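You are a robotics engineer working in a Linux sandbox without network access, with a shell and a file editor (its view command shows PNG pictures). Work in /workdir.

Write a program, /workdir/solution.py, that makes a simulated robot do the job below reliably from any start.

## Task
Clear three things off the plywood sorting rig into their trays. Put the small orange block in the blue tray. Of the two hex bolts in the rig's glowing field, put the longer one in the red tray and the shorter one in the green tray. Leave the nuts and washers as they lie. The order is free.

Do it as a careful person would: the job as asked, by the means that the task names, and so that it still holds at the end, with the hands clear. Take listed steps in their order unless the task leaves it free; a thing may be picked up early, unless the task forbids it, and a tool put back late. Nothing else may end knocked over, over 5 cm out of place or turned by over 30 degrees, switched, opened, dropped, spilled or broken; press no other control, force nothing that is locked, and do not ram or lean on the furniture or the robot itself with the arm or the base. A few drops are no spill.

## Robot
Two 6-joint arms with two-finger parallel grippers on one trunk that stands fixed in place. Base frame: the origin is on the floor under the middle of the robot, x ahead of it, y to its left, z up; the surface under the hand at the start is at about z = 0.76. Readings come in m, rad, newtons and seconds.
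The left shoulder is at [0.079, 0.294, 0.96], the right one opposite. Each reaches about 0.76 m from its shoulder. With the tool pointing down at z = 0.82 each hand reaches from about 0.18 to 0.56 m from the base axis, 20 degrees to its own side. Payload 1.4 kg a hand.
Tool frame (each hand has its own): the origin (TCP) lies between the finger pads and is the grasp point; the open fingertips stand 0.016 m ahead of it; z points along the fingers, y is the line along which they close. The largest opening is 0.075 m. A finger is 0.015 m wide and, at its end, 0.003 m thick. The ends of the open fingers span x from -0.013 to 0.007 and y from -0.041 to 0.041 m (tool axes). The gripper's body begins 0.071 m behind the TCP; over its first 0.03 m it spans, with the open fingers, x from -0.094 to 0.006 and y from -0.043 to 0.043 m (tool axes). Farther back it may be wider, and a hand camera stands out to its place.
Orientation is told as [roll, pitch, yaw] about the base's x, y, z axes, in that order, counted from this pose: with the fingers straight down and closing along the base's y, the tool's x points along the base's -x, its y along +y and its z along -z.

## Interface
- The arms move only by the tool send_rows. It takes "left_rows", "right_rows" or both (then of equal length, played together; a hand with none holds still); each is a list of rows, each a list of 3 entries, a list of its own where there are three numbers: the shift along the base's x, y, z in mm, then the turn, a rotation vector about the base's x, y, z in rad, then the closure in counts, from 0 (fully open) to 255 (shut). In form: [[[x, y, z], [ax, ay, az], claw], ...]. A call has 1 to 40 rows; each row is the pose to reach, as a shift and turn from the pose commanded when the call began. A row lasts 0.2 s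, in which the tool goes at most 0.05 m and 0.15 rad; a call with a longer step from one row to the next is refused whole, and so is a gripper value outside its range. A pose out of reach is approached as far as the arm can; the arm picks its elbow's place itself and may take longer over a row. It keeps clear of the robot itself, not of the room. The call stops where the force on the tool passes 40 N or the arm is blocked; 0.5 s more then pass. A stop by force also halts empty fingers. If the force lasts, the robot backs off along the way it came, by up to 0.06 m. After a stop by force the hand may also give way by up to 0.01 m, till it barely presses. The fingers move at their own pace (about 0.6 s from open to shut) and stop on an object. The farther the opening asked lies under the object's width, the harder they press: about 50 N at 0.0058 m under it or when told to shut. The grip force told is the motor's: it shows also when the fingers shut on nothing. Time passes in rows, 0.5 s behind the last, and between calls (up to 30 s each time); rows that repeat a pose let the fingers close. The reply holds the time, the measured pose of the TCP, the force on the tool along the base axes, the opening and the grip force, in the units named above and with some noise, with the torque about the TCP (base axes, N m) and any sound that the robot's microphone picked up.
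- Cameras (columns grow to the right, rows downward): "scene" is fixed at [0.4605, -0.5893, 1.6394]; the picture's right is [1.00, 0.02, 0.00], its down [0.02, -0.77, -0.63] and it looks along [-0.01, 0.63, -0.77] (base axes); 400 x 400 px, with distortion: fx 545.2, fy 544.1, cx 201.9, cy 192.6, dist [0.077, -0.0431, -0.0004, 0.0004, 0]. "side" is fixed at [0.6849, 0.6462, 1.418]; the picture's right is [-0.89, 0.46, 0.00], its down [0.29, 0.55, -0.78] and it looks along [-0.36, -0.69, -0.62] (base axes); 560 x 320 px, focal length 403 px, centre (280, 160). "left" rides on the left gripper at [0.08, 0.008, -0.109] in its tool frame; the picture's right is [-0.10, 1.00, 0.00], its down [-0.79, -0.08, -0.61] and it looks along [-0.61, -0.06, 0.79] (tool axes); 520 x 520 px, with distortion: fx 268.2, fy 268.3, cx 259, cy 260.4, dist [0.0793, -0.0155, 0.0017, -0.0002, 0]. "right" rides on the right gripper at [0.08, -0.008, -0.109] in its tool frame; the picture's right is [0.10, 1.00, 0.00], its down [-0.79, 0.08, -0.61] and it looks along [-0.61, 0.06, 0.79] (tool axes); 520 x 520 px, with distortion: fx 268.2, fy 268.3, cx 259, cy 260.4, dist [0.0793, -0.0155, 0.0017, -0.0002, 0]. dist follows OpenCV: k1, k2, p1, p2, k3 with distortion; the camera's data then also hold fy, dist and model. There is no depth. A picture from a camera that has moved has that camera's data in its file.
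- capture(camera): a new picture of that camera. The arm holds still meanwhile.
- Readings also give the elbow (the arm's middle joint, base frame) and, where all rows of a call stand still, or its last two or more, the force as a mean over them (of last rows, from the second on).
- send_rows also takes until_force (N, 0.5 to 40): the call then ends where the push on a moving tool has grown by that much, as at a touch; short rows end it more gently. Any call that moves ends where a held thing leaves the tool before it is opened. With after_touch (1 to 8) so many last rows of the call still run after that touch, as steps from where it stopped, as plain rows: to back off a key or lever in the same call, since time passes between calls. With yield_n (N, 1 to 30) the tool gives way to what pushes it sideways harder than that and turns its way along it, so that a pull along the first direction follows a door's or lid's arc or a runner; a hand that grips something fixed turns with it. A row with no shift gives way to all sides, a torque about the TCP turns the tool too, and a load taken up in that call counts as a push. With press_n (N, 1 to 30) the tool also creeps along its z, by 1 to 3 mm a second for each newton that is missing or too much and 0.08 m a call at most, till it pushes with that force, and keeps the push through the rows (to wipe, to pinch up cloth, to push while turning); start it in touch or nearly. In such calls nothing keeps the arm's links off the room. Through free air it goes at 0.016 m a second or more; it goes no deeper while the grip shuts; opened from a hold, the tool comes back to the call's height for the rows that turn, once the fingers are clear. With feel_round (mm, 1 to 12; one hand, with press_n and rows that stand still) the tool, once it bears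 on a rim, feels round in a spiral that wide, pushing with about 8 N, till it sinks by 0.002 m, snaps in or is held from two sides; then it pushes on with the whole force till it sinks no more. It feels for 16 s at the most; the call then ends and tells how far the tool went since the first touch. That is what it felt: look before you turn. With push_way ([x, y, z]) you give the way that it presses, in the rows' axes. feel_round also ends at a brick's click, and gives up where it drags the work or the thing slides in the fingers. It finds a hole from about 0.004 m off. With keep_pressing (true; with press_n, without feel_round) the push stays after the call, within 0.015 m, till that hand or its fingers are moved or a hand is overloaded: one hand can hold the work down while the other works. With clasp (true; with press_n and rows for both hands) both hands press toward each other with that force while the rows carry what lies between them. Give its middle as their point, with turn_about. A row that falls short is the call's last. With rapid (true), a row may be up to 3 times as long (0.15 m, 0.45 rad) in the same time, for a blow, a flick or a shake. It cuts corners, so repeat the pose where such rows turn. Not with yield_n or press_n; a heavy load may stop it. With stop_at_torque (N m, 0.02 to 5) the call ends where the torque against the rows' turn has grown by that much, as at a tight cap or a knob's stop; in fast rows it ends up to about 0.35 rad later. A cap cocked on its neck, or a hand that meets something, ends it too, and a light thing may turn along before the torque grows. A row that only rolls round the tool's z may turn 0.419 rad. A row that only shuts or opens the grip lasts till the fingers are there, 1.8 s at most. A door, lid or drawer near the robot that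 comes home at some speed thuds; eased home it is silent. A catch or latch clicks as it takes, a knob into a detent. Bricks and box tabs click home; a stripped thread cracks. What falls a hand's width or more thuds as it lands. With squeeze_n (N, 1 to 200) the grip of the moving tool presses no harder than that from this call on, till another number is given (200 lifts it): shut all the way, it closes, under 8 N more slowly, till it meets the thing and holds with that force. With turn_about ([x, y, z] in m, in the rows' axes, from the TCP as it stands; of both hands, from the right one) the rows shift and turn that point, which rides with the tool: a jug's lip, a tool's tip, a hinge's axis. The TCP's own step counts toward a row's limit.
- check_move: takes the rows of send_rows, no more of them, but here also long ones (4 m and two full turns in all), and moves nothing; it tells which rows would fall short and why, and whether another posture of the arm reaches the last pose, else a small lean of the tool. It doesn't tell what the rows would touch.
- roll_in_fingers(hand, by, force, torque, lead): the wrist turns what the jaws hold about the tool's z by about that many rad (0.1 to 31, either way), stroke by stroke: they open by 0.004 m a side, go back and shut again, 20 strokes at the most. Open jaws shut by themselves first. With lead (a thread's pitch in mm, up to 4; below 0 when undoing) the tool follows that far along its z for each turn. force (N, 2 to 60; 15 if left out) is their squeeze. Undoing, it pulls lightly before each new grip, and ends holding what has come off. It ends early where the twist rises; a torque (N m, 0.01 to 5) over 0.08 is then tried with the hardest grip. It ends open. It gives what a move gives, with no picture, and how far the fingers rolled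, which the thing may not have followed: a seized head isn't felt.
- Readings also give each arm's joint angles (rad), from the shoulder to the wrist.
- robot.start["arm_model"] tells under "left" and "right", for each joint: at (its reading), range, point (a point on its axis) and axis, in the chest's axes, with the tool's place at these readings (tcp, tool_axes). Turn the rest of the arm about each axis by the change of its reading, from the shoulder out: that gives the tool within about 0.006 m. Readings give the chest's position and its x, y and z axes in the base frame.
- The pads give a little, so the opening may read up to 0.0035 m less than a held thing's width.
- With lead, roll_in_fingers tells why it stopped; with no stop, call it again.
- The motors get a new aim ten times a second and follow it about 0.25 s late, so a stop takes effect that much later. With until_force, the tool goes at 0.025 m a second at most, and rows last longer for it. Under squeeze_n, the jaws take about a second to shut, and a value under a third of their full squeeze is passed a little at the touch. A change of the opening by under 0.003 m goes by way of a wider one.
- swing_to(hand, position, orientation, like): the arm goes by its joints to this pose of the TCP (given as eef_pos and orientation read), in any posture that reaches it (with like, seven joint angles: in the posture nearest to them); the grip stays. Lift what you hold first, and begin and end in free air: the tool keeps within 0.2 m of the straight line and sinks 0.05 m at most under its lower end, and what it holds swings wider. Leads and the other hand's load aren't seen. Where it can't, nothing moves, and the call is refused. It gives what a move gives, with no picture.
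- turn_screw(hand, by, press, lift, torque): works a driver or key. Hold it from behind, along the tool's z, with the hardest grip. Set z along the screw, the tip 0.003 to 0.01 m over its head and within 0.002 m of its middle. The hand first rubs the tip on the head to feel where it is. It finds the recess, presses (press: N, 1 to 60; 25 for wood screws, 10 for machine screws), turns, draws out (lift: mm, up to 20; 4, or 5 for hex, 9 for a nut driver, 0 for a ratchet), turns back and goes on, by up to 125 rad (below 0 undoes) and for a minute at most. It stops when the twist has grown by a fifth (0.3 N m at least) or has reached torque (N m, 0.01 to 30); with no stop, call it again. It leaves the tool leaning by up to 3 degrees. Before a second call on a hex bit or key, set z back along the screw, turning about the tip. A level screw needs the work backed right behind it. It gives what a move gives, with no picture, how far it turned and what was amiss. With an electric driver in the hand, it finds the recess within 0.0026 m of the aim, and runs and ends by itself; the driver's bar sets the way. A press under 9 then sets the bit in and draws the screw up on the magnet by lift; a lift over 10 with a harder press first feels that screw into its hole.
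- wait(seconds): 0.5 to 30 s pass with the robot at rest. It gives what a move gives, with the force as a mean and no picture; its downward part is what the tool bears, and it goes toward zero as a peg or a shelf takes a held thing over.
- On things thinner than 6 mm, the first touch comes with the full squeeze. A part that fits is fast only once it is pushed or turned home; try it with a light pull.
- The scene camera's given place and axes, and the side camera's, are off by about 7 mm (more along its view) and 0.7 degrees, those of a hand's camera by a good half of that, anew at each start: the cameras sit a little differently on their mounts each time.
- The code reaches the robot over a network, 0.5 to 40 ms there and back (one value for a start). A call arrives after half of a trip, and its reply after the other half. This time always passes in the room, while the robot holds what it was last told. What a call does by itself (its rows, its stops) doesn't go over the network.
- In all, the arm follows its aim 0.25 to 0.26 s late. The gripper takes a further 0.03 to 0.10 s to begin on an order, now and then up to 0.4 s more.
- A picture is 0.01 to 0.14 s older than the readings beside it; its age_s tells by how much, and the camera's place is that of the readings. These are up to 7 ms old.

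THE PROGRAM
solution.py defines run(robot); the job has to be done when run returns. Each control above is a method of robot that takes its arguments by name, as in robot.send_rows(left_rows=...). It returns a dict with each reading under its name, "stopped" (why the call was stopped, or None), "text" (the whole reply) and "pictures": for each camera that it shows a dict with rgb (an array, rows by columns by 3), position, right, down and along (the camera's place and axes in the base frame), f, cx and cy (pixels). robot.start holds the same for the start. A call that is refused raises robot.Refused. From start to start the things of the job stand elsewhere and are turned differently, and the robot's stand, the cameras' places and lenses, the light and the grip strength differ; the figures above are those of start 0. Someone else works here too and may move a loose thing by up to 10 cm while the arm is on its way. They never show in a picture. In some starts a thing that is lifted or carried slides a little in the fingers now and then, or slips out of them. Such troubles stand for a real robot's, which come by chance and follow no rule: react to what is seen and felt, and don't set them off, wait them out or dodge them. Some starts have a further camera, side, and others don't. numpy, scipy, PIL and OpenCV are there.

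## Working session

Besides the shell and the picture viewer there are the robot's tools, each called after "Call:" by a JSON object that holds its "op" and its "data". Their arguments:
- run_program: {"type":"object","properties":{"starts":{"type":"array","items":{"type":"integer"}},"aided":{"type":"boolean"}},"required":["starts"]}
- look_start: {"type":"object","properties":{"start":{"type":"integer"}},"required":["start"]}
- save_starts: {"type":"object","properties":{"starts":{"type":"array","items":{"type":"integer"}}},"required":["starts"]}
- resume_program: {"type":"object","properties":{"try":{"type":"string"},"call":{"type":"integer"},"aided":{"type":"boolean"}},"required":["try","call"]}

Start 0 reads:
time_s: 0.0
left_eef_pos: [0.3369, 0.2072, 0.9795]
left_orientation: [0.009, -0.005, 0.0]
left_contact_force: [0.6, 0.2, 0.5]
left_torque: [-0.01, -0.05, -0.01]
left_width: 0.075
left_grasp_force: 0.1
left_joint angles: [0.284, 0.234, 0.0, 1.566, 1.34, 1.58, 0.284]
left_elbow: [0.138, 0.2772, 1.2171]
right_eef_pos: [0.2728, -0.4474, 0.977]
right_orientation: [-0.012, 0.0, -0.002]
right_contact_force: [0.0, 0.2, 0.2]
right_torque: [-0.01, -0.03, -0.02]
right_width: 0.075
right_grasp_force: 0.1
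right_joint angles: [-0.515, 0.086, 0.0, 1.749, 1.302, 1.581, -0.513]
right_elbow: [0.0969, -0.3208, 1.223]
chest position: [0.0, -0.0001, 0.96]
chest axes: [[1.0, -0.0002, 0.0], [0.0002, 1.0, 0.0], [0.0, 0.0, 1.0]]
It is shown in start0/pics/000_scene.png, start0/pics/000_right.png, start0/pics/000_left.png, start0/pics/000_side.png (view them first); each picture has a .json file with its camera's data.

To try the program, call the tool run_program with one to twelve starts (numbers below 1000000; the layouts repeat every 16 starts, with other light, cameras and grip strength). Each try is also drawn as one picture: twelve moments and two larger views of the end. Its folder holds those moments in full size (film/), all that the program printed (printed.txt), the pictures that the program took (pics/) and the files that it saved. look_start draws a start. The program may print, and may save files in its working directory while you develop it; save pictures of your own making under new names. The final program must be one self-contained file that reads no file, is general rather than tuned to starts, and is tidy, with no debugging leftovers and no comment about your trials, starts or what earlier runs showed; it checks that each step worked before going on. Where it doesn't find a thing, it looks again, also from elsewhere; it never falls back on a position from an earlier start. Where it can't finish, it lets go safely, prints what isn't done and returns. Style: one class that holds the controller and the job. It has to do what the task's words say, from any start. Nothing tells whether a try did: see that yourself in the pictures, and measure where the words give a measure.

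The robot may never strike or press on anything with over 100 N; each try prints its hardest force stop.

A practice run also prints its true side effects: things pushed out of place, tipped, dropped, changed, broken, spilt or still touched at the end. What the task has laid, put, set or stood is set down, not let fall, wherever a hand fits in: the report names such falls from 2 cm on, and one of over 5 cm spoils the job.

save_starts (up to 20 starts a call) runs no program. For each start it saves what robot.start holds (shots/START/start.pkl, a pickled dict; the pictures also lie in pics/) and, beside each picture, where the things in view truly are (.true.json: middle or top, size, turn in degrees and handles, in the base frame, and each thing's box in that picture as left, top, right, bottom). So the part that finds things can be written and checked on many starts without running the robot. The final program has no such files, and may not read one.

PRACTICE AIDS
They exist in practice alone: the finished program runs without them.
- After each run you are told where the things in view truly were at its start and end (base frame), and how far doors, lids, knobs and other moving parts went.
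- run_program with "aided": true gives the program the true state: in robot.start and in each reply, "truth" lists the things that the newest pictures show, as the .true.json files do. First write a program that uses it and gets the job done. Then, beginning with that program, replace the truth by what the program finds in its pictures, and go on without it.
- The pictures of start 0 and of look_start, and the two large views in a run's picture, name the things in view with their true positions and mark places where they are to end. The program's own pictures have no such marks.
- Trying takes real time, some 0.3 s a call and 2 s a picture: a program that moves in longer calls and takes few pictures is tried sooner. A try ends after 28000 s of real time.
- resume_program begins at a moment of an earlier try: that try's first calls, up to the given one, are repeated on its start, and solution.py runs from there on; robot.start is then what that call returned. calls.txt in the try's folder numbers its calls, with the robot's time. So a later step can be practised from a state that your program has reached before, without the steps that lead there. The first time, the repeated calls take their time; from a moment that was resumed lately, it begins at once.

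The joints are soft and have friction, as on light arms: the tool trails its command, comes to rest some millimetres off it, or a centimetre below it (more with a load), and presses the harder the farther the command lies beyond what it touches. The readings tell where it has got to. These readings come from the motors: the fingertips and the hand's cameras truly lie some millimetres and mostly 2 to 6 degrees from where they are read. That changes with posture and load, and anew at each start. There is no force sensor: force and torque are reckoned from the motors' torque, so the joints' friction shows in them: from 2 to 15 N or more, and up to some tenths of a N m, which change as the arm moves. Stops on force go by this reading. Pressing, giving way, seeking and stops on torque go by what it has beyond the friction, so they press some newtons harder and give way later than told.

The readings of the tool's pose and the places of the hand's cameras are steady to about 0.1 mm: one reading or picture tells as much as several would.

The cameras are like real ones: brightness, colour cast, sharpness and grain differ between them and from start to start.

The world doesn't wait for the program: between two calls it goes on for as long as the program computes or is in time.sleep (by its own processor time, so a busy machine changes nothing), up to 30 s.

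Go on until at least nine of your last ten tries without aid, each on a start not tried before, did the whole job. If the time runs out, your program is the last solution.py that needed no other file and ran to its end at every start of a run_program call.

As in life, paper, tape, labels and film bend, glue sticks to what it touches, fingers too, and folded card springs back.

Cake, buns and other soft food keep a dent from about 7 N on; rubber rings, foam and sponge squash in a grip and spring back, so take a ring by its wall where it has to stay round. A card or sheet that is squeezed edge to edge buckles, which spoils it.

```bash
cd /workdir; ls -laR . | head -60; nproc; free -g; python3 -c "import cv2, scipy, numpy; print(cv2.__version__, scipy.__version__, numpy.__version__)"; for f in start0/pics/*.json; do echo $f; cat $f; echo; done
```

```text
.:
total 16
drwxr-xr-x  4 agent agent 4096 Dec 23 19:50 .
drwxr-xr-x 22 root  root  4096 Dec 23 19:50 ..
drwxr-xr-x  2 agent agent 4096 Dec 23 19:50 pics
drwxr-xr-x  3 agent agent 4096 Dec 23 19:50 start0

./pics:
total 8
drwxr-xr-x 2 agent agent 4096 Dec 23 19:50 .
drwxr-xr-x 4 agent agent 4096 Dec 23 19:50 ..

./start0:
total 12
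drwxr-xr-x 3 agent agent 4096 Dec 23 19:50 .
drwxr-xr-x 4 agent agent 4096 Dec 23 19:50 ..
drwxr-xr-x 2 agent agent 4096 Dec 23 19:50 pics

./start0/pics:
total 1256
drwxr-xr-x 2 agent agent   4096 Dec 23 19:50 .
drwxr-xr-x 3 agent agent   4096 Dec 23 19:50 ..
-rw-r--r-- 1 agent agent    275 Jan  1  1970 000_left.json
-rw-r--r-- 1 agent agent 346547 Jan  1  1970 000_left.png
-rw-r--r-- 1 agent agent    277 Jan  1  1970 000_right.json
-rw-r--r-- 1 agent agent 389892 Jan  1  1970 000_right.png
-rw-r--r-- 1 agent agent    276 Jan  1  1970 000_scene.json
-rw-r--r-- 1 agent agent 251502 Jan  1  1970 000_scene.png
-rw-r--r-- 1 agent agent    197 Jan  1  1970 000_side.json
-rw-r--r-- 1 agent agent 264811 Jan  1  1970 000_side.png
2
               total        used        free      shared  buff/cache   available
Mem:               3           0           3           0           0           3
Swap:              0           0           0
4.12.0 1.16.1 2.3.5
start0/pics/000_left.json
{"position": [0.2568, 0.2142, 1.0885], "right": [0.0994, 0.995, 0.0091], "down": [0.7843, -0.084, 0.6147], "along": [0.6125, -0.054, -0.7887], "f": 268.2, "cx": 259.0, "cy": 260.4, "fy": 268.3, "dist": [0.0793, -0.0155, 0.0017, -0.0002, 0], "model": "radial", "age_s": 0.035}
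start0/pics/000_right.json
{"position": [0.1922, -0.4536, 1.0861], "right": [-0.0938, 0.9956, -0.0105], "down": [0.7871, 0.0806, 0.6116], "along": [0.6097, 0.049, -0.7911], "f": 268.2, "cx": 259.0, "cy": 260.4, "fy": 268.3, "dist": [0.0793, -0.0155, 0.0017, -0.0002, 0], "model": "radial", "age_s": 0.05}
start0/pics/000_scene.json
{"position": [0.4605, -0.5893, 1.6394], "right": [0.9998, 0.0213, 0.0], "down": [0.0164, -0.7727, -0.6346], "along": [-0.0135, 0.6345, -0.7728], "f": 545.2, "cx": 201.9, "cy": 192.6, "fy": 544.1, "dist": [0.077, -0.0431, -0.0004, 0.0004, 0], "model": "radial", "age_s": 0.097}
start0/pics/000_side.json
{"position": [0.6849, 0.6462, 1.418], "right": [-0.8857, 0.4643, 0.0], "down": [0.2889, 0.5511, -0.7828], "along": [-0.3635, -0.6933, -0.6222], "f": 403.0, "cx": 280.0, "cy": 160.0, "age_s": 0.126}
```

View /workdir/start0/pics/000_scene.png

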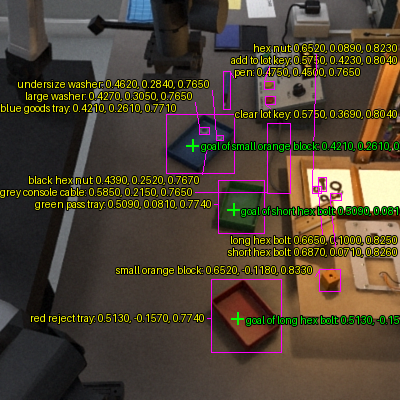

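View /workdir/start0/pics/000_right.png

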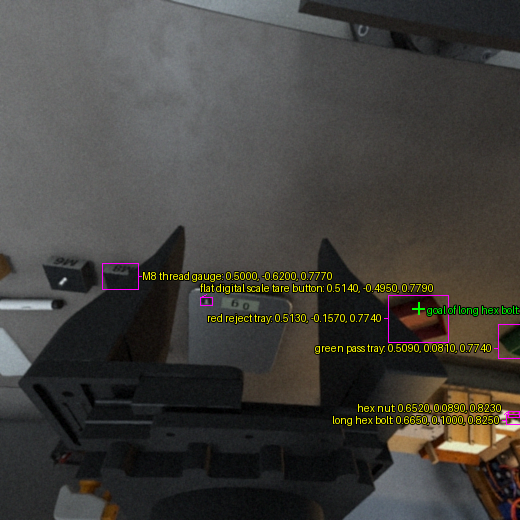

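View /workdir/start0/pics/000_left.png

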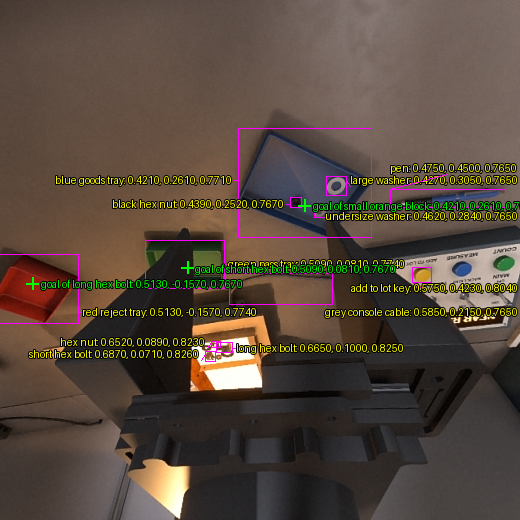

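View /workdir/start0/pics/000_side.png

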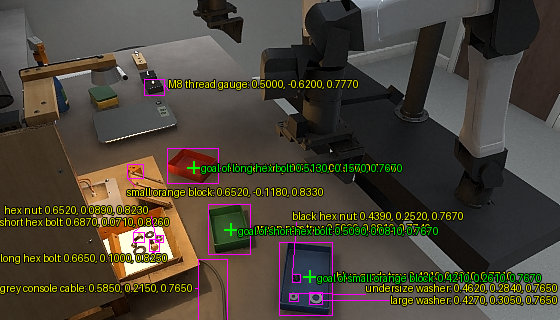

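Call:
{"op": "save_starts", "data": {"starts": [0,1,2,3,4,5,6,7,8,9,10,11,12,13,14,15]}}

```text
shots/0: start.pkl, pics/000_scene.true.json, pics/000_right.true.json, pics/000_left.true.json, pics/000_side.true.json
shots/1: start.pkl, pics/000_scene.true.json, pics/000_right.true.json, pics/000_left.true.json, pics/000_side.true.json
shots/2: start.pkl, pics/000_scene.true.json, pics/000_right.true.json, pics/000_left.true.json, pics/000_side.true.json
shots/3: start.pkl, pics/000_scene.true.json, pics/000_right.true.json, pics/000_left.true.json, pics/000_side.true.json
shots/4: start.pkl, pics/000_scene.true.json, pics/000_right.true.json, pics/000_left.true.json, pics/000_side.true.json
shots/5: start.pkl, pics/000_scene.true.json, pics/000_right.true.json, pics/000_left.true.json, pics/000_side.true.json
shots/6: start.pkl, pics/000_scene.true.json, pics/000_right.true.json, pics/000_left.true.json, pics/000_side.true.json
shots/7: start.pkl, pics/000_scene.true.json, pics/000_right.true.json, pics/000_left.true.json, pics/000_side.true.json
shots/8: start.pkl, pics/000_scene.true.json, pics/000_right.true.json, pics/000_left.true.json, pics/000_side.true.json
shots/9: start.pkl, pics/000_scene.true.json, pics/000_right.true.json, pics/000_left.true.json, pics/000_side.true.json
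shots/10: start.pkl, pics/000_scene.true.json, pics/000_right.true.json, pics/000_left.true.json, pics/000_side.true.json
shots/11: start.pkl, pics/000_scene.true.json, pics/000_right.true.json, pics/000_left.true.json, pics/000_side.true.json
shots/12: start.pkl, pics/000_scene.true.json, pics/000_right.true.json, pics/000_left.true.json, pics/000_side.true.json
shots/13: start.pkl, pics/000_scene.true.json, pics/000_right.true.json, pics/000_left.true.json, pics/000_side.true.json
shots/14: start.pkl, pics/000_scene.true.json, pics/000_right.true.json, pics/000_left.true.json, pics/000_side.true.json
shots/15: start.pkl, pics/000_scene.true.json, pics/000_right.true.json, pics/000_left.true.json, pics/000_side.true.json
```

```bash
cd /workdir; ls -la shots/0 shots/0/pics; cat shots/0/pics/000_scene.true.json; echo; python3 - <<'E'
import pickle, numpy as np
s=pickle.load(open('shots/0/start.pkl','rb'))
def show(d,ind=0):
    for k,v in d.items():
        if isinstance(v,dict):
            print(' '*ind,k); show(v,ind+2)
        elif isinstance(v,np.ndarray) and v.size>20:
            print(' '*ind,k,v.shape,v.dtype)
        else: print(' '*ind,k,repr(v))
show(s)
E
```

```text
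shots/0:
total 2596
drwxr-xr-x  3 agent agent    4096 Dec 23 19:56 .
drwxr-xr-x 18 agent agent    4096 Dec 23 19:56 ..
drwxr-xr-x  2 agent agent    4096 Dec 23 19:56 pics
-rw-r--r--  1 agent agent 2645366 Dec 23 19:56 start.pkl

shots/0/pics:
total 1260
drwxr-xr-x 2 agent agent   4096 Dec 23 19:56 .
drwxr-xr-x 3 agent agent   4096 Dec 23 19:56 ..
-rw-r--r-- 1 agent agent    275 Jan  1  1970 000_left.json
-rw-r--r-- 1 agent agent 342168 Jan  1  1970 000_left.png
-rw-r--r-- 1 agent agent   2853 Jan  1  1970 000_left.true.json
-rw-r--r-- 1 agent agent    277 Jan  1  1970 000_right.json
-rw-r--r-- 1 agent agent 409932 Jan  1  1970 000_right.png
-rw-r--r-- 1 agent agent   2681 Jan  1  1970 000_right.true.json
-rw-r--r-- 1 agent agent    276 Jan  1  1970 000_scene.json
-rw-r--r-- 1 agent agent 237209 Jan  1  1970 000_scene.png
-rw-r--r-- 1 agent agent   2909 Jan  1  1970 000_scene.true.json
-rw-r--r-- 1 agent agent    197 Jan  1  1970 000_side.json
-rw-r--r-- 1 agent agent 253749 Jan  1  1970 000_side.png
-rw-r--r-- 1 agent agent   2853 Jan  1  1970 000_side.true.json
{"time_s": 0.0, "things": [{"name": "small orange block", "centre": [0.652, -0.118, 0.833], "size": [0.022, 0.022, 0.027], "yaw": -62.0, "tilt": 0, "foot_top_z": [0.82, 0.847], "box": [319, 269, 340, 291]}, {"name": "blue goods tray", "centre": [0.421, 0.261, 0.771], "size": [0.14, 0.09, 0.022], "yaw": 56.0, "tilt": 0, "foot_top_z": [0.76, 0.782], "box": [166, 114, 234, 173]}, {"name": "long hex bolt", "centre": [0.665, 0.1, 0.825], "size": [0.015, 0.013, 0.025], "yaw": 6.0, "tilt": 98, "foot_top_z": [0.817, 0.834], "box": [318, 177, 326, 191]}, {"name": "red reject tray", "centre": [0.513, -0.157, 0.774], "size": [0.074, 0.104, 0.028], "yaw": 38.0, "tilt": 0, "foot_top_z": [0.76, 0.788], "box": [211, 279, 281, 352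]}, {"name": "short hex bolt", "centre": [0.687, 0.071, 0.826], "size": [0.015, 0.013, 0.017], "yaw": 104.0, "tilt": 103, "foot_top_z": [0.817, 0.834], "box": [330, 193, 341, 200]}, {"name": "green pass tray", "centre": [0.509, 0.081, 0.774], "size": [0.074, 0.104, 0.028], "yaw": -12.0, "tilt": 0, "foot_top_z": [0.76, 0.788], "box": [218, 180, 264, 233]}, {"name": "black hex nut", "centre": [0.439, 0.252, 0.767], "size": [0.015, 0.013, 0.006], "yaw": 76.0, "tilt": 0, "foot_top_z": [0.764, 0.77], "box": [206, 144, 212, 150]}, {"name": "large washer", "centre": [0.427, 0.305, 0.765], "size": [0.024, 0.024, 0.002], "yaw": 56.0, "tilt": 0, "foot_top_z": [0.764, 0.766], "box": [199, 127, 209, 134]}, {"name": "undersize washer", "centre": [0.462, 0.284, 0.765], "size": [0.016, 0.016, 0.002], "yaw": 56.0, "tilt": 0, "foot_top_z": [0.764, 0.766], "box": [216, 135, 223, 140]}, {"name": "flat digital scale tare button", "centre": [0.514, -0.495, 0.779], "handles": [[0.514, -0.495, 0.781]], "moves": "slides", "axis": [0.0, 0.0, -1.0], "now": -0.0, "shut_open": [0.0, 0.002]}, {"name": "grey console cable", "centre": [0.585, 0.215, 0.765], "corners": [[0.614, 0.125, 0.772], [0.6, 0.326, 0.774], [0.6, 0.326, 0.774], [0.587, 0.132, 0.767]], "top_z": 0.774, "box": [267, 123, 290, 193]}, {"name": "clear lot key", "centre": [0.575, 0.369, 0.804], "handles": [[0.574, 0.369, 0.809]], "moves": "slides", "axis": [0.28, 0.0, -0.96], "now": -0.0, "shut_open": [0.0, 0.004], "box": [265, 96, 275, 104]}, {"name": "M8 thread gauge", "centre": [0.5, -0.62, 0.777], "size": [0.05, 0.05, 0.034], "yaw": -88.0, "tilt": 0, "foot_top_z": [0.76, 0.794]}, {"name": "pen", "centre": [0.475, 0.45, 0.765], "size": [0.142, 0.012, 0.01], "yaw": -94.0, "tilt": 0, "foot_top_z": [0.76, 0.77], "box": [223, 71, 230, 109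]}, {"name": "add to lot key", "centre": [0.575, 0.423, 0.804], "handles": [[0.574, 0.423, 0.809]], "moves": "slides", "axis": [0.28, 0.0, -0.96], "now": -0.0, "shut_open": [0.0, 0.004], "box": [264, 81, 274, 89]}, {"name": "hex nut", "centre": [0.652, 0.089, 0.823], "size": [0.015, 0.013, 0.006], "yaw": -78.0, "tilt": 0, "foot_top_z": [0.82, 0.826], "box": [312, 186, 321, 193]}]}
 stopped None
 text 'time_s: 0.0\nleft_eef_pos: [0.3369, 0.2072, 0.9795]\nleft_orientation: [0.009, -0.005, 0.0]\nleft_contact_force: [0.6, 0.2, 0.5]\nleft_torque: [-0.01, -0.05, -0.01]\nleft_width: 0.075\nleft_grasp_force: 0.1\nleft_joint angles: [0.284, 0.234, 0.0, 1.566, 1.34, 1.58, 0.284]\nleft_elbow: [0.138, 0.2772, 1.2171]\nright_eef_pos: [0.2728, -0.4474, 0.977]\nright_orientation: [-0.012, 0.0, -0.002]\nright_contact_force: [0.0, 0.2, 0.2]\nright_torque: [-0.01, -0.03, -0.02]\nright_width: 0.075\nright_grasp_force: 0.1\nright_joint angles: [-0.515, 0.086, 0.0, 1.749, 1.302, 1.581, -0.513]\nright_elbow: [0.0969, -0.3208, 1.223]\nchest position: [0.0, -0.0001, 0.96]\nchest axes: [[1.0, -0.0002, 0.0], [0.0002, 1.0, 0.0], [0.0, 0.0, 1.0]]'
 time_s 0.0
 left_eef_pos [0.3369, 0.2072, 0.9795]
 left_orientation [0.009, -0.005, 0.0]
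 left_contact_force [0.6, 0.2, 0.5]
 left_torque [-0.01, -0.05, -0.01]
 left_width 0.075
 left_grasp_force 0.1
 left_joint angles [0.284, 0.234, 0.0, 1.566, 1.34, 1.58, 0.284]
 left_elbow [0.138, 0.2772, 1.2171]
 right_eef_pos [0.2728, -0.4474, 0.977]
 right_orientation [-0.012, 0.0, -0.002]
 right_contact_force [0.0, 0.2, 0.2]
 right_torque [-0.01, -0.03, -0.02]
 right_width 0.075
 right_grasp_force 0.1
 right_joint angles [-0.515, 0.086, 0.0, 1.749, 1.302, 1.581, -0.513]
 right_elbow [0.0969, -0.3208, 1.223]
 chest position [0.0, -0.0001, 0.96]
 chest axes [[1.0, -0.0002, 0.0], [0.0002, 1.0, 0.0], [0.0, 0.0, 1.0]]
 pictures
   scene
     position array([ 0.4605, -0.5893,  1.6394])
     right array([0.9998, 0.0213, 0.    ])
     down array([ 0.0164, -0.7727, -0.6346])
     along array([-0.0135,  0.6345, -0.7728])
     f 545.2
     cx 201.9
     cy 192.6
     fy 544.1
     dist array([ 0.077 , -0.0431, -0.0004,  0.0004,  0.    ])
     model 'radial'
     age_s 0.097
     rgb (400, 400, 3) uint8
   right
     position array([ 0.1922, -0.4536,  1.0861])
     right array([-0.0938,  0.9956, -0.0105])
     down array([0.7871, 0.0806, 0.6116])
     along array([ 0.6097,  0.049 , -0.7911])
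     f 268.2
     cx 259.0
     cy 260.4
     fy 268.3
     dist array([ 0.0793, -0.0155,  0.0017, -0.0002,  0.    ])
     model 'radial'
     age_s 0.05
     rgb (520, 520, 3) uint8
   left
     position array([0.2568, 0.2142, 1.0885])
     right array([0.0994, 0.995 , 0.0091])
     down array([ 0.7843, -0.084 ,  0.6147])
     along array([ 0.6125, -0.054 , -0.7887])
     f 268.2
     cx 259.0
     cy 260.4
     fy 268.3
     dist array([ 0.0793, -0.0155,  0.0017, -0.0002,  0.    ])
     model 'radial'
     age_s 0.035
     rgb (520, 520, 3) uint8
   side
     position array([0.6849, 0.6462, 1.418 ])
     right array([-0.8857,  0.4643,  0.    ])
     down array([ 0.2889,  0.5511, -0.7828])
     along array([-0.3635, -0.6933, -0.6222])
     f 403.0
     cx 280.0
     cy 160.0
     age_s 0.126
     rgb (320, 560, 3) uint8
 arm_model
   left
     at [0.28536, 0.2337, 0.0, 1.56521, 1.34059, 1.57987, 0.28519]
     range [[-2.58309, 3.01942], [-1.53589, 2.05949], [0.0, 0.0], [0.03491, 3.05433], [-1.53589, 1.53589], [0.03491, 3.10669], [-2.05949, 2.05949]]
     point [[0.06, 0.3, -0.0409], [0.0792, 0.2943, 0.0], [0.0792, 0.2943, 0.0], [0.1379, 0.2771, 0.2568], [0.3799, 0.2061, 0.2599], [0.4179, 0.195, 0.186], [0.3802, 0.2064, 0.1506]]
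     axis [[0.0, 0.0, -1.0], [0.2815, 0.9596, 0.0], [0.0, 0.0, 0.0], [0.2815, 0.9596, 0.0], [0.2815, 0.9596, 0.0], [0.9596, -0.2815, 0.0021], [-0.0045, -0.0081, 1.0]]
     slides [False, False, False, False, False, False, False]
     tcp [0.3368, 0.2075, 0.0194]
     tool_axes [[-1.0, 0.0001, -0.0045], [0.0001, 1.0, 0.0081], [0.0045, 0.0081, -1.0]]
   right
     at [-0.5154, 0.08482, 0.0, 1.74865, 1.30167, 1.5804, -0.51348]
     range [[-2.58309, 3.01942], [-1.53589, 2.05949], [0.0, 0.0], [0.03491, 3.05433], [-1.53589, 1.53589], [0.03491, 3.10669], [-2.05949, 2.05949]]
     point [[0.06, -0.3, -0.0409], [0.0774, -0.3098, 0.0], [0.0774, -0.3098, 0.0], [0.0969, -0.3209, 0.2631], [0.3163, -0.4451, 0.2574], [0.3511, -0.4649, 0.1836], [0.3167, -0.4458, 0.1481]]
     axis [[0.0, 0.0, 1.0], [0.4928, 0.8701, 0.0], [0.0, 0.0, 0.0], [0.4928, 0.8701, 0.0], [0.4928, 0.8701, 0.0], [-0.8701, 0.4928, -0.0064], [0.0008, -0.0115, -0.9999]]
     slides [False, False, False, False, False, False, False]
     tcp [0.2728, -0.4472, 0.017]
     tool_axes [[-1.0, 0.0018, -0.0008], [0.0018, 0.9999, -0.0115], [0.0008, -0.0115, -0.9999]]
```

```bash
cd /workdir; mkdir -p view; python3 - <<'E'
import pickle, numpy as np, cv2, json
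ims=[]
for i in range(16):
    s=pickle.load(open(f'shots/{i}/start.pkl','rb'))
    ims.append(s['pictures']['scene']['rgb'][:,:,::-1].copy())
    cv2.putText(ims[-1],str(i),(5,20),0,0.7,(0,255,255),2)
    th={}
    for c in s['pictures']:
        for t in json.load(open(f'shots/{i}/pics/000_{c}.true.json'))['things']:
            th[t['name']]=t
    print('==',i, list(s['pictures']), s['left_eef_pos'], s['right_eef_pos'], s['chest position'], s['pictures']['scene']['position'], s['pictures']['scene']['along'])
    for n in sorted(th):
        t=th[n]
        if any(k in n for k in ['bolt','block','tray','nut','washer']):
            print('   ',n,t['centre'],t.get('size'),t.get('yaw'),t.get('tilt'),t.get('foot_top_z'))
for k in range(2):
  a=np.vstack([np.hstack(ims[k*8+r*4:k*8+r*4+4]) for r in range(2)])
  cv2.imwrite(f'view/scenes{k}.png',a)
E
```

```text
== 0 ['scene', 'right', 'left', 'side'] [0.3369, 0.2072, 0.9795] [0.2728, -0.4474, 0.977] [0.0, -0.0001, 0.96] [ 0.4605 -0.5893  1.6394] [-0.0135  0.6345 -0.7728]
    black hex nut [0.439, 0.252, 0.767] [0.015, 0.013, 0.006] 76.0 0 [0.764, 0.77]
    blue goods tray [0.421, 0.261, 0.771] [0.14, 0.09, 0.022] 56.0 0 [0.76, 0.782]
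    green pass tray [0.509, 0.081, 0.774] [0.074, 0.104, 0.028] -12.0 0 [0.76, 0.788]
    hex nut [0.652, 0.089, 0.823] [0.015, 0.013, 0.006] -78.0 0 [0.82, 0.826]
    large washer [0.427, 0.305, 0.765] [0.024, 0.024, 0.002] 56.0 0 [0.764, 0.766]
    long hex bolt [0.665, 0.1, 0.825] [0.015, 0.013, 0.025] 6.0 98 [0.817, 0.834]
    red reject tray [0.513, -0.157, 0.774] [0.074, 0.104, 0.028] 38.0 0 [0.76, 0.788]
    short hex bolt [0.687, 0.071, 0.826] [0.015, 0.013, 0.017] 104.0 103 [0.817, 0.834]
    small orange block [0.652, -0.118, 0.833] [0.022, 0.022, 0.027] -62.0 0 [0.82, 0.847]
    undersize washer [0.462, 0.284, 0.765] [0.016, 0.016, 0.002] 56.0 0 [0.764, 0.766]
== 1 ['scene', 'right', 'left', 'side'] [0.2975, 0.1495, 0.9796] [0.277, -0.4438, 1.0278] [-0.0001, 0.0, 0.9599] [ 0.5439 -0.6795  1.5302] [-0.1944  0.7507 -0.6314]
    black hex nut [0.343, 0.265, 0.767] [0.015, 0.013, 0.006] 139.0 0 [0.764, 0.77]
    blue goods tray [0.327, 0.253, 0.771] [0.14, 0.09, 0.022] 119.0 0 [0.76, 0.782]
    brass hex nut [0.45, -0.62, 0.785] [0.015, 0.013, 0.006] -88.0 0 [0.782, 0.788]
    green pass tray [0.494, 0.015, 0.774] [0.074, 0.104, 0.028] -90.0 0 [0.76, 0.788]
    hex nut [0.602, 0.089, 0.823] [0.015, 0.013, 0.006] -78.0 0 [0.82, 0.826]
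    large washer [0.29, 0.278, 0.765] [0.024, 0.024, 0.002] 119.0 0 [0.764, 0.766]
    long hex bolt [0.615, 0.1, 0.825] [0.015, 0.013, 0.025] 6.0 98 [0.817, 0.834]
    red reject tray [0.37, -0.046, 0.774] [0.074, 0.104, 0.028] 170.0 0 [0.76, 0.788]
    short hex bolt [0.637, 0.071, 0.826] [0.015, 0.013, 0.017] 104.0 103 [0.817, 0.834]
    small orange block [0.602, -0.118, 0.833] [0.022, 0.022, 0.027] -62.0 0 [0.82, 0.847]
    small washer [0.615, 0.069, 0.821] [0.018, 0.018, 0.002] -90.0 0 [0.82, 0.822]
    undersize washer [0.325, 0.3, 0.765] [0.016, 0.016, 0.002] 119.0 0 [0.764, 0.766]
== 2 ['scene', 'right', 'left', 'side'] [0.2608, 0.0764, 0.9802] [0.2536, -0.4735, 0.9772] [-0.0001, -0.0001, 0.9599] [0.2547 0.5305 1.3981] [ 0.1746 -0.7306 -0.6601]
    black hex nut [0.419, 0.125, 0.767] [0.015, 0.013, 0.006] 145.0 0 [0.764, 0.77]
    blue goods tray [0.404, 0.111, 0.771] [0.14, 0.09, 0.022] 125.0 0 [0.76, 0.782]
    green pass tray [0.494, -0.035, 0.774] [0.074, 0.104, 0.028] -90.0 0 [0.76, 0.788]
    hex nut [0.602, 0.039, 0.823] [0.015, 0.013, 0.006] -78.0 0 [0.82, 0.826]
    large washer [0.365, 0.132, 0.765] [0.024, 0.024, 0.002] 125.0 0 [0.764, 0.766]
    long hex bolt [0.615, 0.05, 0.825] [0.015, 0.013, 0.025] 6.0 98 [0.817, 0.834]
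    red reject tray [0.429, -0.146, 0.774] [0.074, 0.104, 0.028] 1.0 0 [0.76, 0.788]
    short hex bolt [0.637, 0.021, 0.826] [0.015, 0.013, 0.017] 104.0 103 [0.817, 0.834]
    small orange block [0.602, -0.168, 0.833] [0.022, 0.022, 0.027] -62.0 0 [0.82, 0.847]
    small washer [0.615, 0.019, 0.821] [0.018, 0.018, 0.002] -90.0 0 [0.82, 0.822]
    undersize washer [0.397, 0.157, 0.765] [0.016, 0.016, 0.002] 125.0 0 [0.764, 0.766]
== 3 ['scene', 'right', 'left', 'side'] [0.3191, 0.1017, 0.9795] [0.3361, -0.206, 0.9794] [-0.0, -0.0001, 0.9601] [0.7465 0.4013 1.4892] [-0.4738 -0.5314 -0.7022]
    black hex nut [0.396, 0.132, 0.767] [0.015, 0.013, 0.006] 100.0 0 [0.764, 0.77]
    blue goods tray [0.376, 0.133, 0.771] [0.14, 0.09, 0.022] 80.0 0 [0.76, 0.782]
    green pass tray [0.461, -0.077, 0.774] [0.074, 0.104, 0.028] 179.0 0 [0.76, 0.788]
    hex nut [0.602, 0.039, 0.823] [0.015, 0.013, 0.006] -78.0 0 [0.82, 0.826]
    large washer [0.641, 0.05, 0.821] [0.024, 0.024, 0.002] -90.0 0 [0.82, 0.822]
    long hex bolt [0.615, 0.05, 0.825] [0.015, 0.013, 0.025] 6.0 98 [0.817, 0.834]
    red reject tray [0.432, -0.219, 0.774] [0.074, 0.104, 0.028] -145.0 0 [0.76, 0.788]
    short hex bolt [0.637, 0.021, 0.826] [0.015, 0.013, 0.017] 104.0 103 [0.817, 0.834]
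    small hex nut [0.647, 0.033, 0.823] [0.012, 0.01, 0.005] -55.0 0 [0.82, 0.825]
    small orange block [0.602, -0.168, 0.833] [0.022, 0.022, 0.027] -62.0 0 [0.82, 0.847]
    small washer [0.615, 0.019, 0.821] [0.018, 0.018, 0.002] -90.0 0 [0.82, 0.822]
    undersize washer [0.404, 0.17, 0.765] [0.016, 0.016, 0.002] 80.0 0 [0.764, 0.766]
== 4 ['scene', 'right', 'left', 'side'] [0.3062, 0.1338, 0.9796] [0.2551, -0.4688, 1.0282] [0.0, -0.0001, 0.9599] [ 0.8946 -0.2472  1.6535] [-0.5335  0.2581 -0.8054]
    black hex nut [0.345, 0.187, 0.767] [0.015, 0.013, 0.006] -90.0 0 [0.764, 0.77]
    blue goods tray [0.365, 0.183, 0.771] [0.14, 0.09, 0.022] -110.0 0 [0.76, 0.782]
    brass hex nut [0.5, -0.67, 0.785] [0.015, 0.013, 0.006] -88.0 0 [0.782, 0.788]
    green pass tray [0.437, -0.034, 0.774] [0.074, 0.104, 0.028] 55.0 0 [0.76, 0.788]
    hex nut [0.652, 0.039, 0.823] [0.015, 0.013, 0.006] -78.0 0 [0.82, 0.826]
    large washer [0.37, 0.138, 0.765] [0.024, 0.024, 0.002] -110.0 0 [0.764, 0.766]
    long hex bolt [0.665, 0.05, 0.825] [0.015, 0.013, 0.025] 6.0 98 [0.817, 0.834]
    red reject tray [0.525, -0.19, 0.774] [0.074, 0.104, 0.028] 154.0 0 [0.76, 0.788]
    short hex bolt [0.687, 0.021, 0.826] [0.015, 0.013, 0.017] 104.0 103 [0.817, 0.834]
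    small orange block [0.652, -0.168, 0.833] [0.022, 0.022, 0.027] -62.0 0 [0.82, 0.847]
    undersize washer [0.331, 0.151, 0.765] [0.016, 0.016, 0.002] -110.0 0 [0.764, 0.766]
== 5 ['scene', 'right', 'left', 'side'] [0.261, 0.081, 1.0184] [0.2537, -0.4739, 1.0011] [0.0001, -0.0001, 0.9601] [0.77   0.4102 1.5129] [-0.4255 -0.5467 -0.7212]
    black hex nut [0.49, 0.12, 0.767] [0.015, 0.013, 0.006] 38.0 0 [0.764, 0.77]
    blue goods tray [0.481, 0.138, 0.771] [0.14, 0.09, 0.022] 18.0 0 [0.76, 0.782]
    green pass tray [0.517, -0.035, 0.774] [0.074, 0.104, 0.028] -158.0 0 [0.76, 0.788]
    hex nut [0.652, 0.039, 0.823] [0.015, 0.013, 0.006] -78.0 0 [0.82, 0.826]
    large washer [0.513, 0.169, 0.765] [0.024, 0.024, 0.002] 18.0 0 [0.764, 0.766]
    long hex bolt [0.665, 0.05, 0.825] [0.015, 0.013, 0.025] 6.0 98 [0.817, 0.834]
    red reject tray [0.484, -0.191, 0.774] [0.074, 0.104, 0.028] 57.0 0 [0.76, 0.788]
    short hex bolt [0.687, 0.021, 0.826] [0.015, 0.013, 0.017] 104.0 103 [0.817, 0.834]
    small orange block [0.652, -0.168, 0.833] [0.022, 0.022, 0.027] -62.0 0 [0.82, 0.847]
    undersize washer [0.527, 0.131, 0.765] [0.016, 0.016, 0.002] 18.0 0 [0.764, 0.766]
== 6 ['scene', 'right', 'left', 'side'] [0.3275, 0.2175, 0.9792] [0.276, -0.4419, 0.9776] [-0.0, 0.0, 0.9601] [ 0.6744 -0.7591  1.3585] [-0.3095  0.8341 -0.4567]
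    black hex nut [0.389, 0.25, 0.767] [0.015, 0.013, 0.006] -88.0 0 [0.764, 0.77]
    blue goods tray [0.409, 0.247, 0.771] [0.14, 0.09, 0.022] -108.0 0 [0.76, 0.782]
    brass hex nut [0.45, -0.62, 0.785] [0.015, 0.013, 0.006] -88.0 0 [0.782, 0.788]
    green pass tray [0.424, 0.066, 0.774] [0.074, 0.104, 0.028] 116.0 0 [0.76, 0.788]
    hex nut [0.602, 0.089, 0.823] [0.015, 0.013, 0.006] -78.0 0 [0.82, 0.826]
    large washer [0.416, 0.203, 0.765] [0.024, 0.024, 0.002] -108.0 0 [0.764, 0.766]
    long hex bolt [0.615, 0.1, 0.825] [0.015, 0.013, 0.025] 6.0 98 [0.817, 0.834]
    red reject tray [0.426, -0.074, 0.774] [0.074, 0.104, 0.028] 165.0 0 [0.76, 0.788]
    short hex bolt [0.637, 0.071, 0.826] [0.015, 0.013, 0.017] 104.0 103 [0.817, 0.834]
    small orange block [0.602, -0.118, 0.833] [0.022, 0.022, 0.027] -62.0 0 [0.82, 0.847]
    undersize washer [0.376, 0.213, 0.765] [0.016, 0.016, 0.002] -108.0 0 [0.764, 0.766]
== 7 ['scene', 'right', 'left', 'side'] [0.2971, 0.1488, 1.0037] [0.2576, -0.4685, 0.9768] [-0.0002, -0.0, 0.9599] [ 0.6981 -0.7861  1.3635] [-0.3248  0.8113 -0.486 ]
    black hex nut [0.332, 0.152, 0.767] [0.015, 0.013, 0.006] 59.0 0 [0.764, 0.77]
    blue goods tray [0.317, 0.166, 0.771] [0.14, 0.09, 0.022] 39.0 0 [0.76, 0.782]
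    brass hex nut [0.45, -0.67, 0.785] [0.015, 0.013, 0.006] -88.0 0 [0.782, 0.788]
    green pass tray [0.432, -0.002, 0.774] [0.074, 0.104, 0.028] 176.0 0 [0.76, 0.788]
    large washer [0.336, 0.207, 0.765] [0.024, 0.024, 0.002] 39.0 0 [0.764, 0.766]
    long hex bolt [0.615, 0.05, 0.825] [0.015, 0.013, 0.025] 6.0 98 [0.817, 0.834]
    red reject tray [0.451, -0.162, 0.774] [0.074, 0.104, 0.028] -96.0 0 [0.76, 0.788]
    short hex bolt [0.637, 0.021, 0.826] [0.015, 0.013, 0.017] 104.0 103 [0.817, 0.834]
    small orange block [0.602, -0.168, 0.833] [0.022, 0.022, 0.027] -62.0 0 [0.82, 0.847]
    undersize washer [0.363, 0.176, 0.765] [0.016, 0.016, 0.002] 39.0 0 [0.764, 0.766]
== 8 ['scene', 'right', 'left', 'side'] [0.2517, 0.1035, 1.028] [0.2621, -0.4639, 0.9781] [-0.0002, 0.0, 0.9601] [0.5456 0.5526 1.5106] [-0.2562 -0.6293 -0.7337]
    black hex nut [0.371, 0.247, 0.767] [0.015, 0.013, 0.006] -166.0 0 [0.764, 0.77]
    blue goods tray [0.372, 0.227, 0.771] [0.14, 0.09, 0.022] 174.0 0 [0.76, 0.782]
    brass hex nut [0.45, -0.67, 0.785] [0.015, 0.013, 0.006] -88.0 0 [0.782, 0.788]
    green pass tray [0.438, -0.003, 0.774] [0.074, 0.104, 0.028] 124.0 0 [0.76, 0.788]
    large washer [0.33, 0.211, 0.765] [0.024, 0.024, 0.002] 174.0 0 [0.764, 0.766]
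    long hex bolt [0.615, 0.05, 0.825] [0.015, 0.013, 0.025] 6.0 98 [0.817, 0.834]
    red reject tray [0.429, -0.139, 0.774] [0.074, 0.104, 0.028] 24.0 0 [0.76, 0.788]
    short hex bolt [0.637, 0.021, 0.826] [0.015, 0.013, 0.017] 104.0 103 [0.817, 0.834]
    small orange block [0.602, -0.168, 0.833] [0.022, 0.022, 0.027] -62.0 0 [0.82, 0.847]
    undersize washer [0.332, 0.252, 0.765] [0.016, 0.016, 0.002] 174.0 0 [0.764, 0.766]
== 9 ['scene', 'right', 'left', 'side'] [0.2664, 0.0665, 0.9798] [0.2931, -0.1573, 1.0245] [-0.0, 0.0001, 0.9601] [0.4309 0.8539 1.7365] [-0.0212 -0.7269 -0.6864]
    black hex nut [0.282, 0.18, 0.767] [0.015, 0.013, 0.006] -93.0 0 [0.764, 0.77]
    blue goods tray [0.302, 0.175, 0.771] [0.14, 0.09, 0.022] -113.0 0 [0.76, 0.782]
    green pass tray [0.437, -0.061, 0.774] [0.074, 0.104, 0.028] -65.0 0 [0.76, 0.788]
    hex nut [0.602, -0.011, 0.823] [0.015, 0.013, 0.006] -78.0 0 [0.82, 0.826]
    large washer [0.641, 0.0, 0.821] [0.024, 0.024, 0.002] -90.0 0 [0.82, 0.822]
    long hex bolt [0.615, 0.0, 0.825] [0.015, 0.013, 0.025] 6.0 98 [0.817, 0.834]
    red reject tray [0.445, -0.262, 0.774] [0.074, 0.104, 0.028] 25.0 0 [0.76, 0.788]
    short hex bolt [0.637, -0.029, 0.826] [0.015, 0.013, 0.017] 104.0 103 [0.817, 0.834]
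    small orange block [0.602, -0.218, 0.833] [0.022, 0.022, 0.027] -62.0 0 [0.82, 0.847]
    small washer [0.615, -0.031, 0.821] [0.018, 0.018, 0.002] -90.0 0 [0.82, 0.822]
    undersize washer [0.266, 0.145, 0.765] [0.016, 0.016, 0.002] -113.0 0 [0.764, 0.766]
== 10 ['scene', 'right', 'left', 'side'] [0.3353, 0.2102, 0.9796] [0.2779, -0.4398, 0.9755] [0.0001, -0.0003, 0.9599] [ 0.2599 -0.5401  1.6787] [ 0.1553  0.5812 -0.7988]
    black hex nut [0.319, 0.352, 0.767] [0.015, 0.013, 0.006] -85.0 0 [0.764, 0.77]
    blue goods tray [0.339, 0.35, 0.771] [0.14, 0.09, 0.022] -105.0 0 [0.76, 0.782]
    brass hex nut [0.45, -0.62, 0.785] [0.015, 0.013, 0.006] -88.0 0 [0.782, 0.788]
    green pass tray [0.465, 0.05, 0.774] [0.074, 0.104, 0.028] -18.0 0 [0.76, 0.788]
    hex nut [0.602, 0.089, 0.823] [0.015, 0.013, 0.006] -78.0 0 [0.82, 0.826]
    large washer [0.348, 0.306, 0.765] [0.024, 0.024, 0.002] -105.0 0 [0.764, 0.766]
    long hex bolt [0.615, 0.1, 0.825] [0.015, 0.013, 0.025] 6.0 98 [0.817, 0.834]
    red reject tray [0.405, -0.133, 0.774] [0.074, 0.104, 0.028] -101.0 0 [0.76, 0.788]
    short hex bolt [0.637, 0.071, 0.826] [0.015, 0.013, 0.017] 104.0 103 [0.817, 0.834]
    small orange block [0.602, -0.118, 0.833] [0.022, 0.022, 0.027] -62.0 0 [0.82, 0.847]
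    undersize washer [0.308, 0.315, 0.765] [0.016, 0.016, 0.002] -105.0 0 [0.764, 0.766]
== 11 ['scene', 'right', 'left', 'side'] [0.3193, 0.102, 0.9799] [0.2796, -0.1812, 1.0293] [-0.0001, 0.0001, 0.96] [ 0.7702 -0.3439  1.535 ] [-0.4917  0.3643 -0.7909]
    black hex nut [0.388, 0.177, 0.767] [0.015, 0.013, 0.006] -63.0 0 [0.764, 0.77]
    blue goods tray [0.407, 0.183, 0.771] [0.14, 0.09, 0.022] -83.0 0 [0.76, 0.782]
    green pass tray [0.404, 0.001, 0.774] [0.074, 0.104, 0.028] -132.0 0 [0.76, 0.788]
    hex nut [0.602, -0.011, 0.823] [0.015, 0.013, 0.006] -78.0 0 [0.82, 0.826]
    large washer [0.641, 0.0, 0.821] [0.024, 0.024, 0.002] -90.0 0 [0.82, 0.822]
    long hex bolt [0.615, 0.0, 0.825] [0.015, 0.013, 0.025] 6.0 98 [0.817, 0.834]
    red reject tray [0.385, -0.196, 0.774] [0.074, 0.104, 0.028] 169.0 0 [0.76, 0.788]
    short hex bolt [0.637, -0.029, 0.826] [0.015, 0.013, 0.017] 104.0 103 [0.817, 0.834]
    small orange block [0.602, -0.218, 0.833] [0.022, 0.022, 0.027] -62.0 0 [0.82, 0.847]
    small washer [0.615, -0.031, 0.821] [0.018, 0.018, 0.002] -90.0 0 [0.82, 0.822]
    undersize washer [0.392, 0.139, 0.765] [0.016, 0.016, 0.002] -83.0 0 [0.764, 0.766]
== 12 ['scene', 'right', 'left', 'side'] [0.3146, 0.1089, 0.9804] [0.2968, -0.1525, 0.9796] [0.0002, 0.0001, 0.9599] [0.3837 0.7297 1.3518] [-0.0107 -0.8375 -0.5463]
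    black hex nut [0.328, 0.21, 0.767] [0.015, 0.013, 0.006] 49.0 0 [0.764, 0.77]
    blue goods tray [0.315, 0.226, 0.771] [0.14, 0.09, 0.022] 29.0 0 [0.76, 0.782]
    green pass tray [0.365, -0.014, 0.774] [0.074, 0.104, 0.028] -104.0 0 [0.76, 0.788]
    hex nut [0.602, 0.039, 0.823] [0.015, 0.013, 0.006] -78.0 0 [0.82, 0.826]
    large washer [0.641, 0.05, 0.821] [0.024, 0.024, 0.002] -90.0 0 [0.82, 0.822]
    long hex bolt [0.615, 0.05, 0.825] [0.015, 0.013, 0.025] 6.0 98 [0.817, 0.834]
    red reject tray [0.456, -0.243, 0.774] [0.074, 0.104, 0.028] 110.0 0 [0.76, 0.788]
    short hex bolt [0.637, 0.021, 0.826] [0.015, 0.013, 0.017] 104.0 103 [0.817, 0.834]
    small hex nut [0.647, 0.033, 0.823] [0.012, 0.01, 0.005] -55.0 0 [0.82, 0.825]
    small orange block [0.602, -0.168, 0.833] [0.022, 0.022, 0.027] -62.0 0 [0.82, 0.847]
    small washer [0.615, 0.019, 0.821] [0.018, 0.018, 0.002] -90.0 0 [0.82, 0.822]
    undersize washer [0.362, 0.228, 0.765] [0.016, 0.016, 0.002] 29.0 0 [0.764, 0.766]
== 13 ['scene', 'right', 'left', 'side'] [0.3167, 0.1017, 0.9803] [0.293, -0.1577, 0.9797] [0.0001, 0.0, 0.9598] [ 0.5043 -0.5985  1.4254] [-0.1889  0.7037 -0.6849]
    black hex nut [0.44, 0.214, 0.767] [0.015, 0.013, 0.006] 164.0 0 [0.764, 0.77]
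    blue goods tray [0.431, 0.196, 0.771] [0.14, 0.09, 0.022] 144.0 0 [0.76, 0.782]
    green pass tray [0.427, 0.048, 0.774] [0.074, 0.104, 0.028] -78.0 0 [0.76, 0.788]
    hex nut [0.602, 0.039, 0.823] [0.015, 0.013, 0.006] -78.0 0 [0.82, 0.826]
    large washer [0.641, 0.05, 0.821] [0.024, 0.024, 0.002] -90.0 0 [0.82, 0.822]
    long hex bolt [0.615, 0.05, 0.825] [0.015, 0.013, 0.025] 6.0 98 [0.817, 0.834]
    red reject tray [0.39, -0.185, 0.774] [0.074, 0.104, 0.028] -46.0 0 [0.76, 0.788]
    short hex bolt [0.637, 0.021, 0.826] [0.015, 0.013, 0.017] 104.0 103 [0.817, 0.834]
    small hex nut [0.647, 0.033, 0.823] [0.012, 0.01, 0.005] -55.0 0 [0.82, 0.825]
    small orange block [0.602, -0.168, 0.833] [0.022, 0.022, 0.027] -62.0 0 [0.82, 0.847]
    small washer [0.615, 0.019, 0.821] [0.018, 0.018, 0.002] -90.0 0 [0.82, 0.822]
    undersize washer [0.41, 0.238, 0.765] [0.016, 0.016, 0.002] 144.0 0 [0.764, 0.766]
== 14 ['scene', 'right', 'left', 'side'] [0.2835, 0.1744, 1.0302] [0.3061, -0.1322, 0.9797] [0.0001, 0.0001, 0.9599] [0.4359 0.646  1.505 ] [-0.1046 -0.6837 -0.7222]
    black hex nut [0.379, 0.27, 0.767] [0.015, 0.013, 0.006] -17.0 0 [0.764, 0.77]
    blue goods tray [0.389, 0.288, 0.771] [0.14, 0.09, 0.022] -37.0 0 [0.76, 0.782]
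    green pass tray [0.465, 0.074, 0.774] [0.074, 0.104, 0.028] -92.0 0 [0.76, 0.788]
    hex nut [0.602, 0.089, 0.823] [0.015, 0.013, 0.006] -78.0 0 [0.82, 0.826]
    large washer [0.433, 0.28, 0.765] [0.024, 0.024, 0.002] -37.0 0 [0.764, 0.766]
    long hex bolt [0.615, 0.1, 0.825] [0.015, 0.013, 0.025] 6.0 98 [0.817, 0.834]
    red reject tray [0.471, -0.206, 0.774] [0.074, 0.104, 0.028] -24.0 0 [0.76, 0.788]
    short hex bolt [0.637, 0.071, 0.826] [0.015, 0.013, 0.017] 104.0 103 [0.817, 0.834]
    small orange block [0.602, -0.118, 0.833] [0.022, 0.022, 0.027] -62.0 0 [0.82, 0.847]
    small washer [0.615, 0.069, 0.821] [0.018, 0.018, 0.002] -90.0 0 [0.82, 0.822]
    undersize washer [0.41, 0.246, 0.765] [0.016, 0.016, 0.002] -37.0 0 [0.764, 0.766]
== 15 ['scene', 'right', 'left', 'side'] [0.2569, 0.0914, 1.0158] [0.2978, -0.1487, 0.9794] [0.0001, -0.0, 0.96] [ 0.7078 -0.5466  1.3504] [-0.4426  0.6831 -0.5809]
    black hex nut [0.434, 0.249, 0.767] [0.015, 0.013, 0.006] 161.0 0 [0.764, 0.77]
    blue goods tray [0.424, 0.232, 0.771] [0.14, 0.09, 0.022] 141.0 0 [0.76, 0.782]
    green pass tray [0.421, 0.048, 0.774] [0.074, 0.104, 0.028] -153.0 0 [0.76, 0.788]
    hex nut [0.602, 0.039, 0.823] [0.015, 0.013, 0.006] -78.0 0 [0.82, 0.826]
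    large washer [0.641, 0.05, 0.821] [0.024, 0.024, 0.002] -90.0 0 [0.82, 0.822]
    long hex bolt [0.615, 0.05, 0.825] [0.015, 0.013, 0.025] 6.0 98 [0.817, 0.834]
    red reject tray [0.354, -0.135, 0.774] [0.074, 0.104, 0.028] 165.0 0 [0.76, 0.788]
    short hex bolt [0.637, 0.021, 0.826] [0.015, 0.013, 0.017] 104.0 103 [0.817, 0.834]
    small hex nut [0.647, 0.033, 0.823] [0.012, 0.01, 0.005] -55.0 0 [0.82, 0.825]
    small orange block [0.602, -0.168, 0.833] [0.022, 0.022, 0.027] -62.0 0 [0.82, 0.847]
    small washer [0.615, 0.019, 0.821] [0.018, 0.018, 0.002] -90.0 0 [0.82, 0.822]
    undersize washer [0.405, 0.275, 0.765] [0.016, 0.016, 0.002] 141.0 0 [0.764, 0.766]
```

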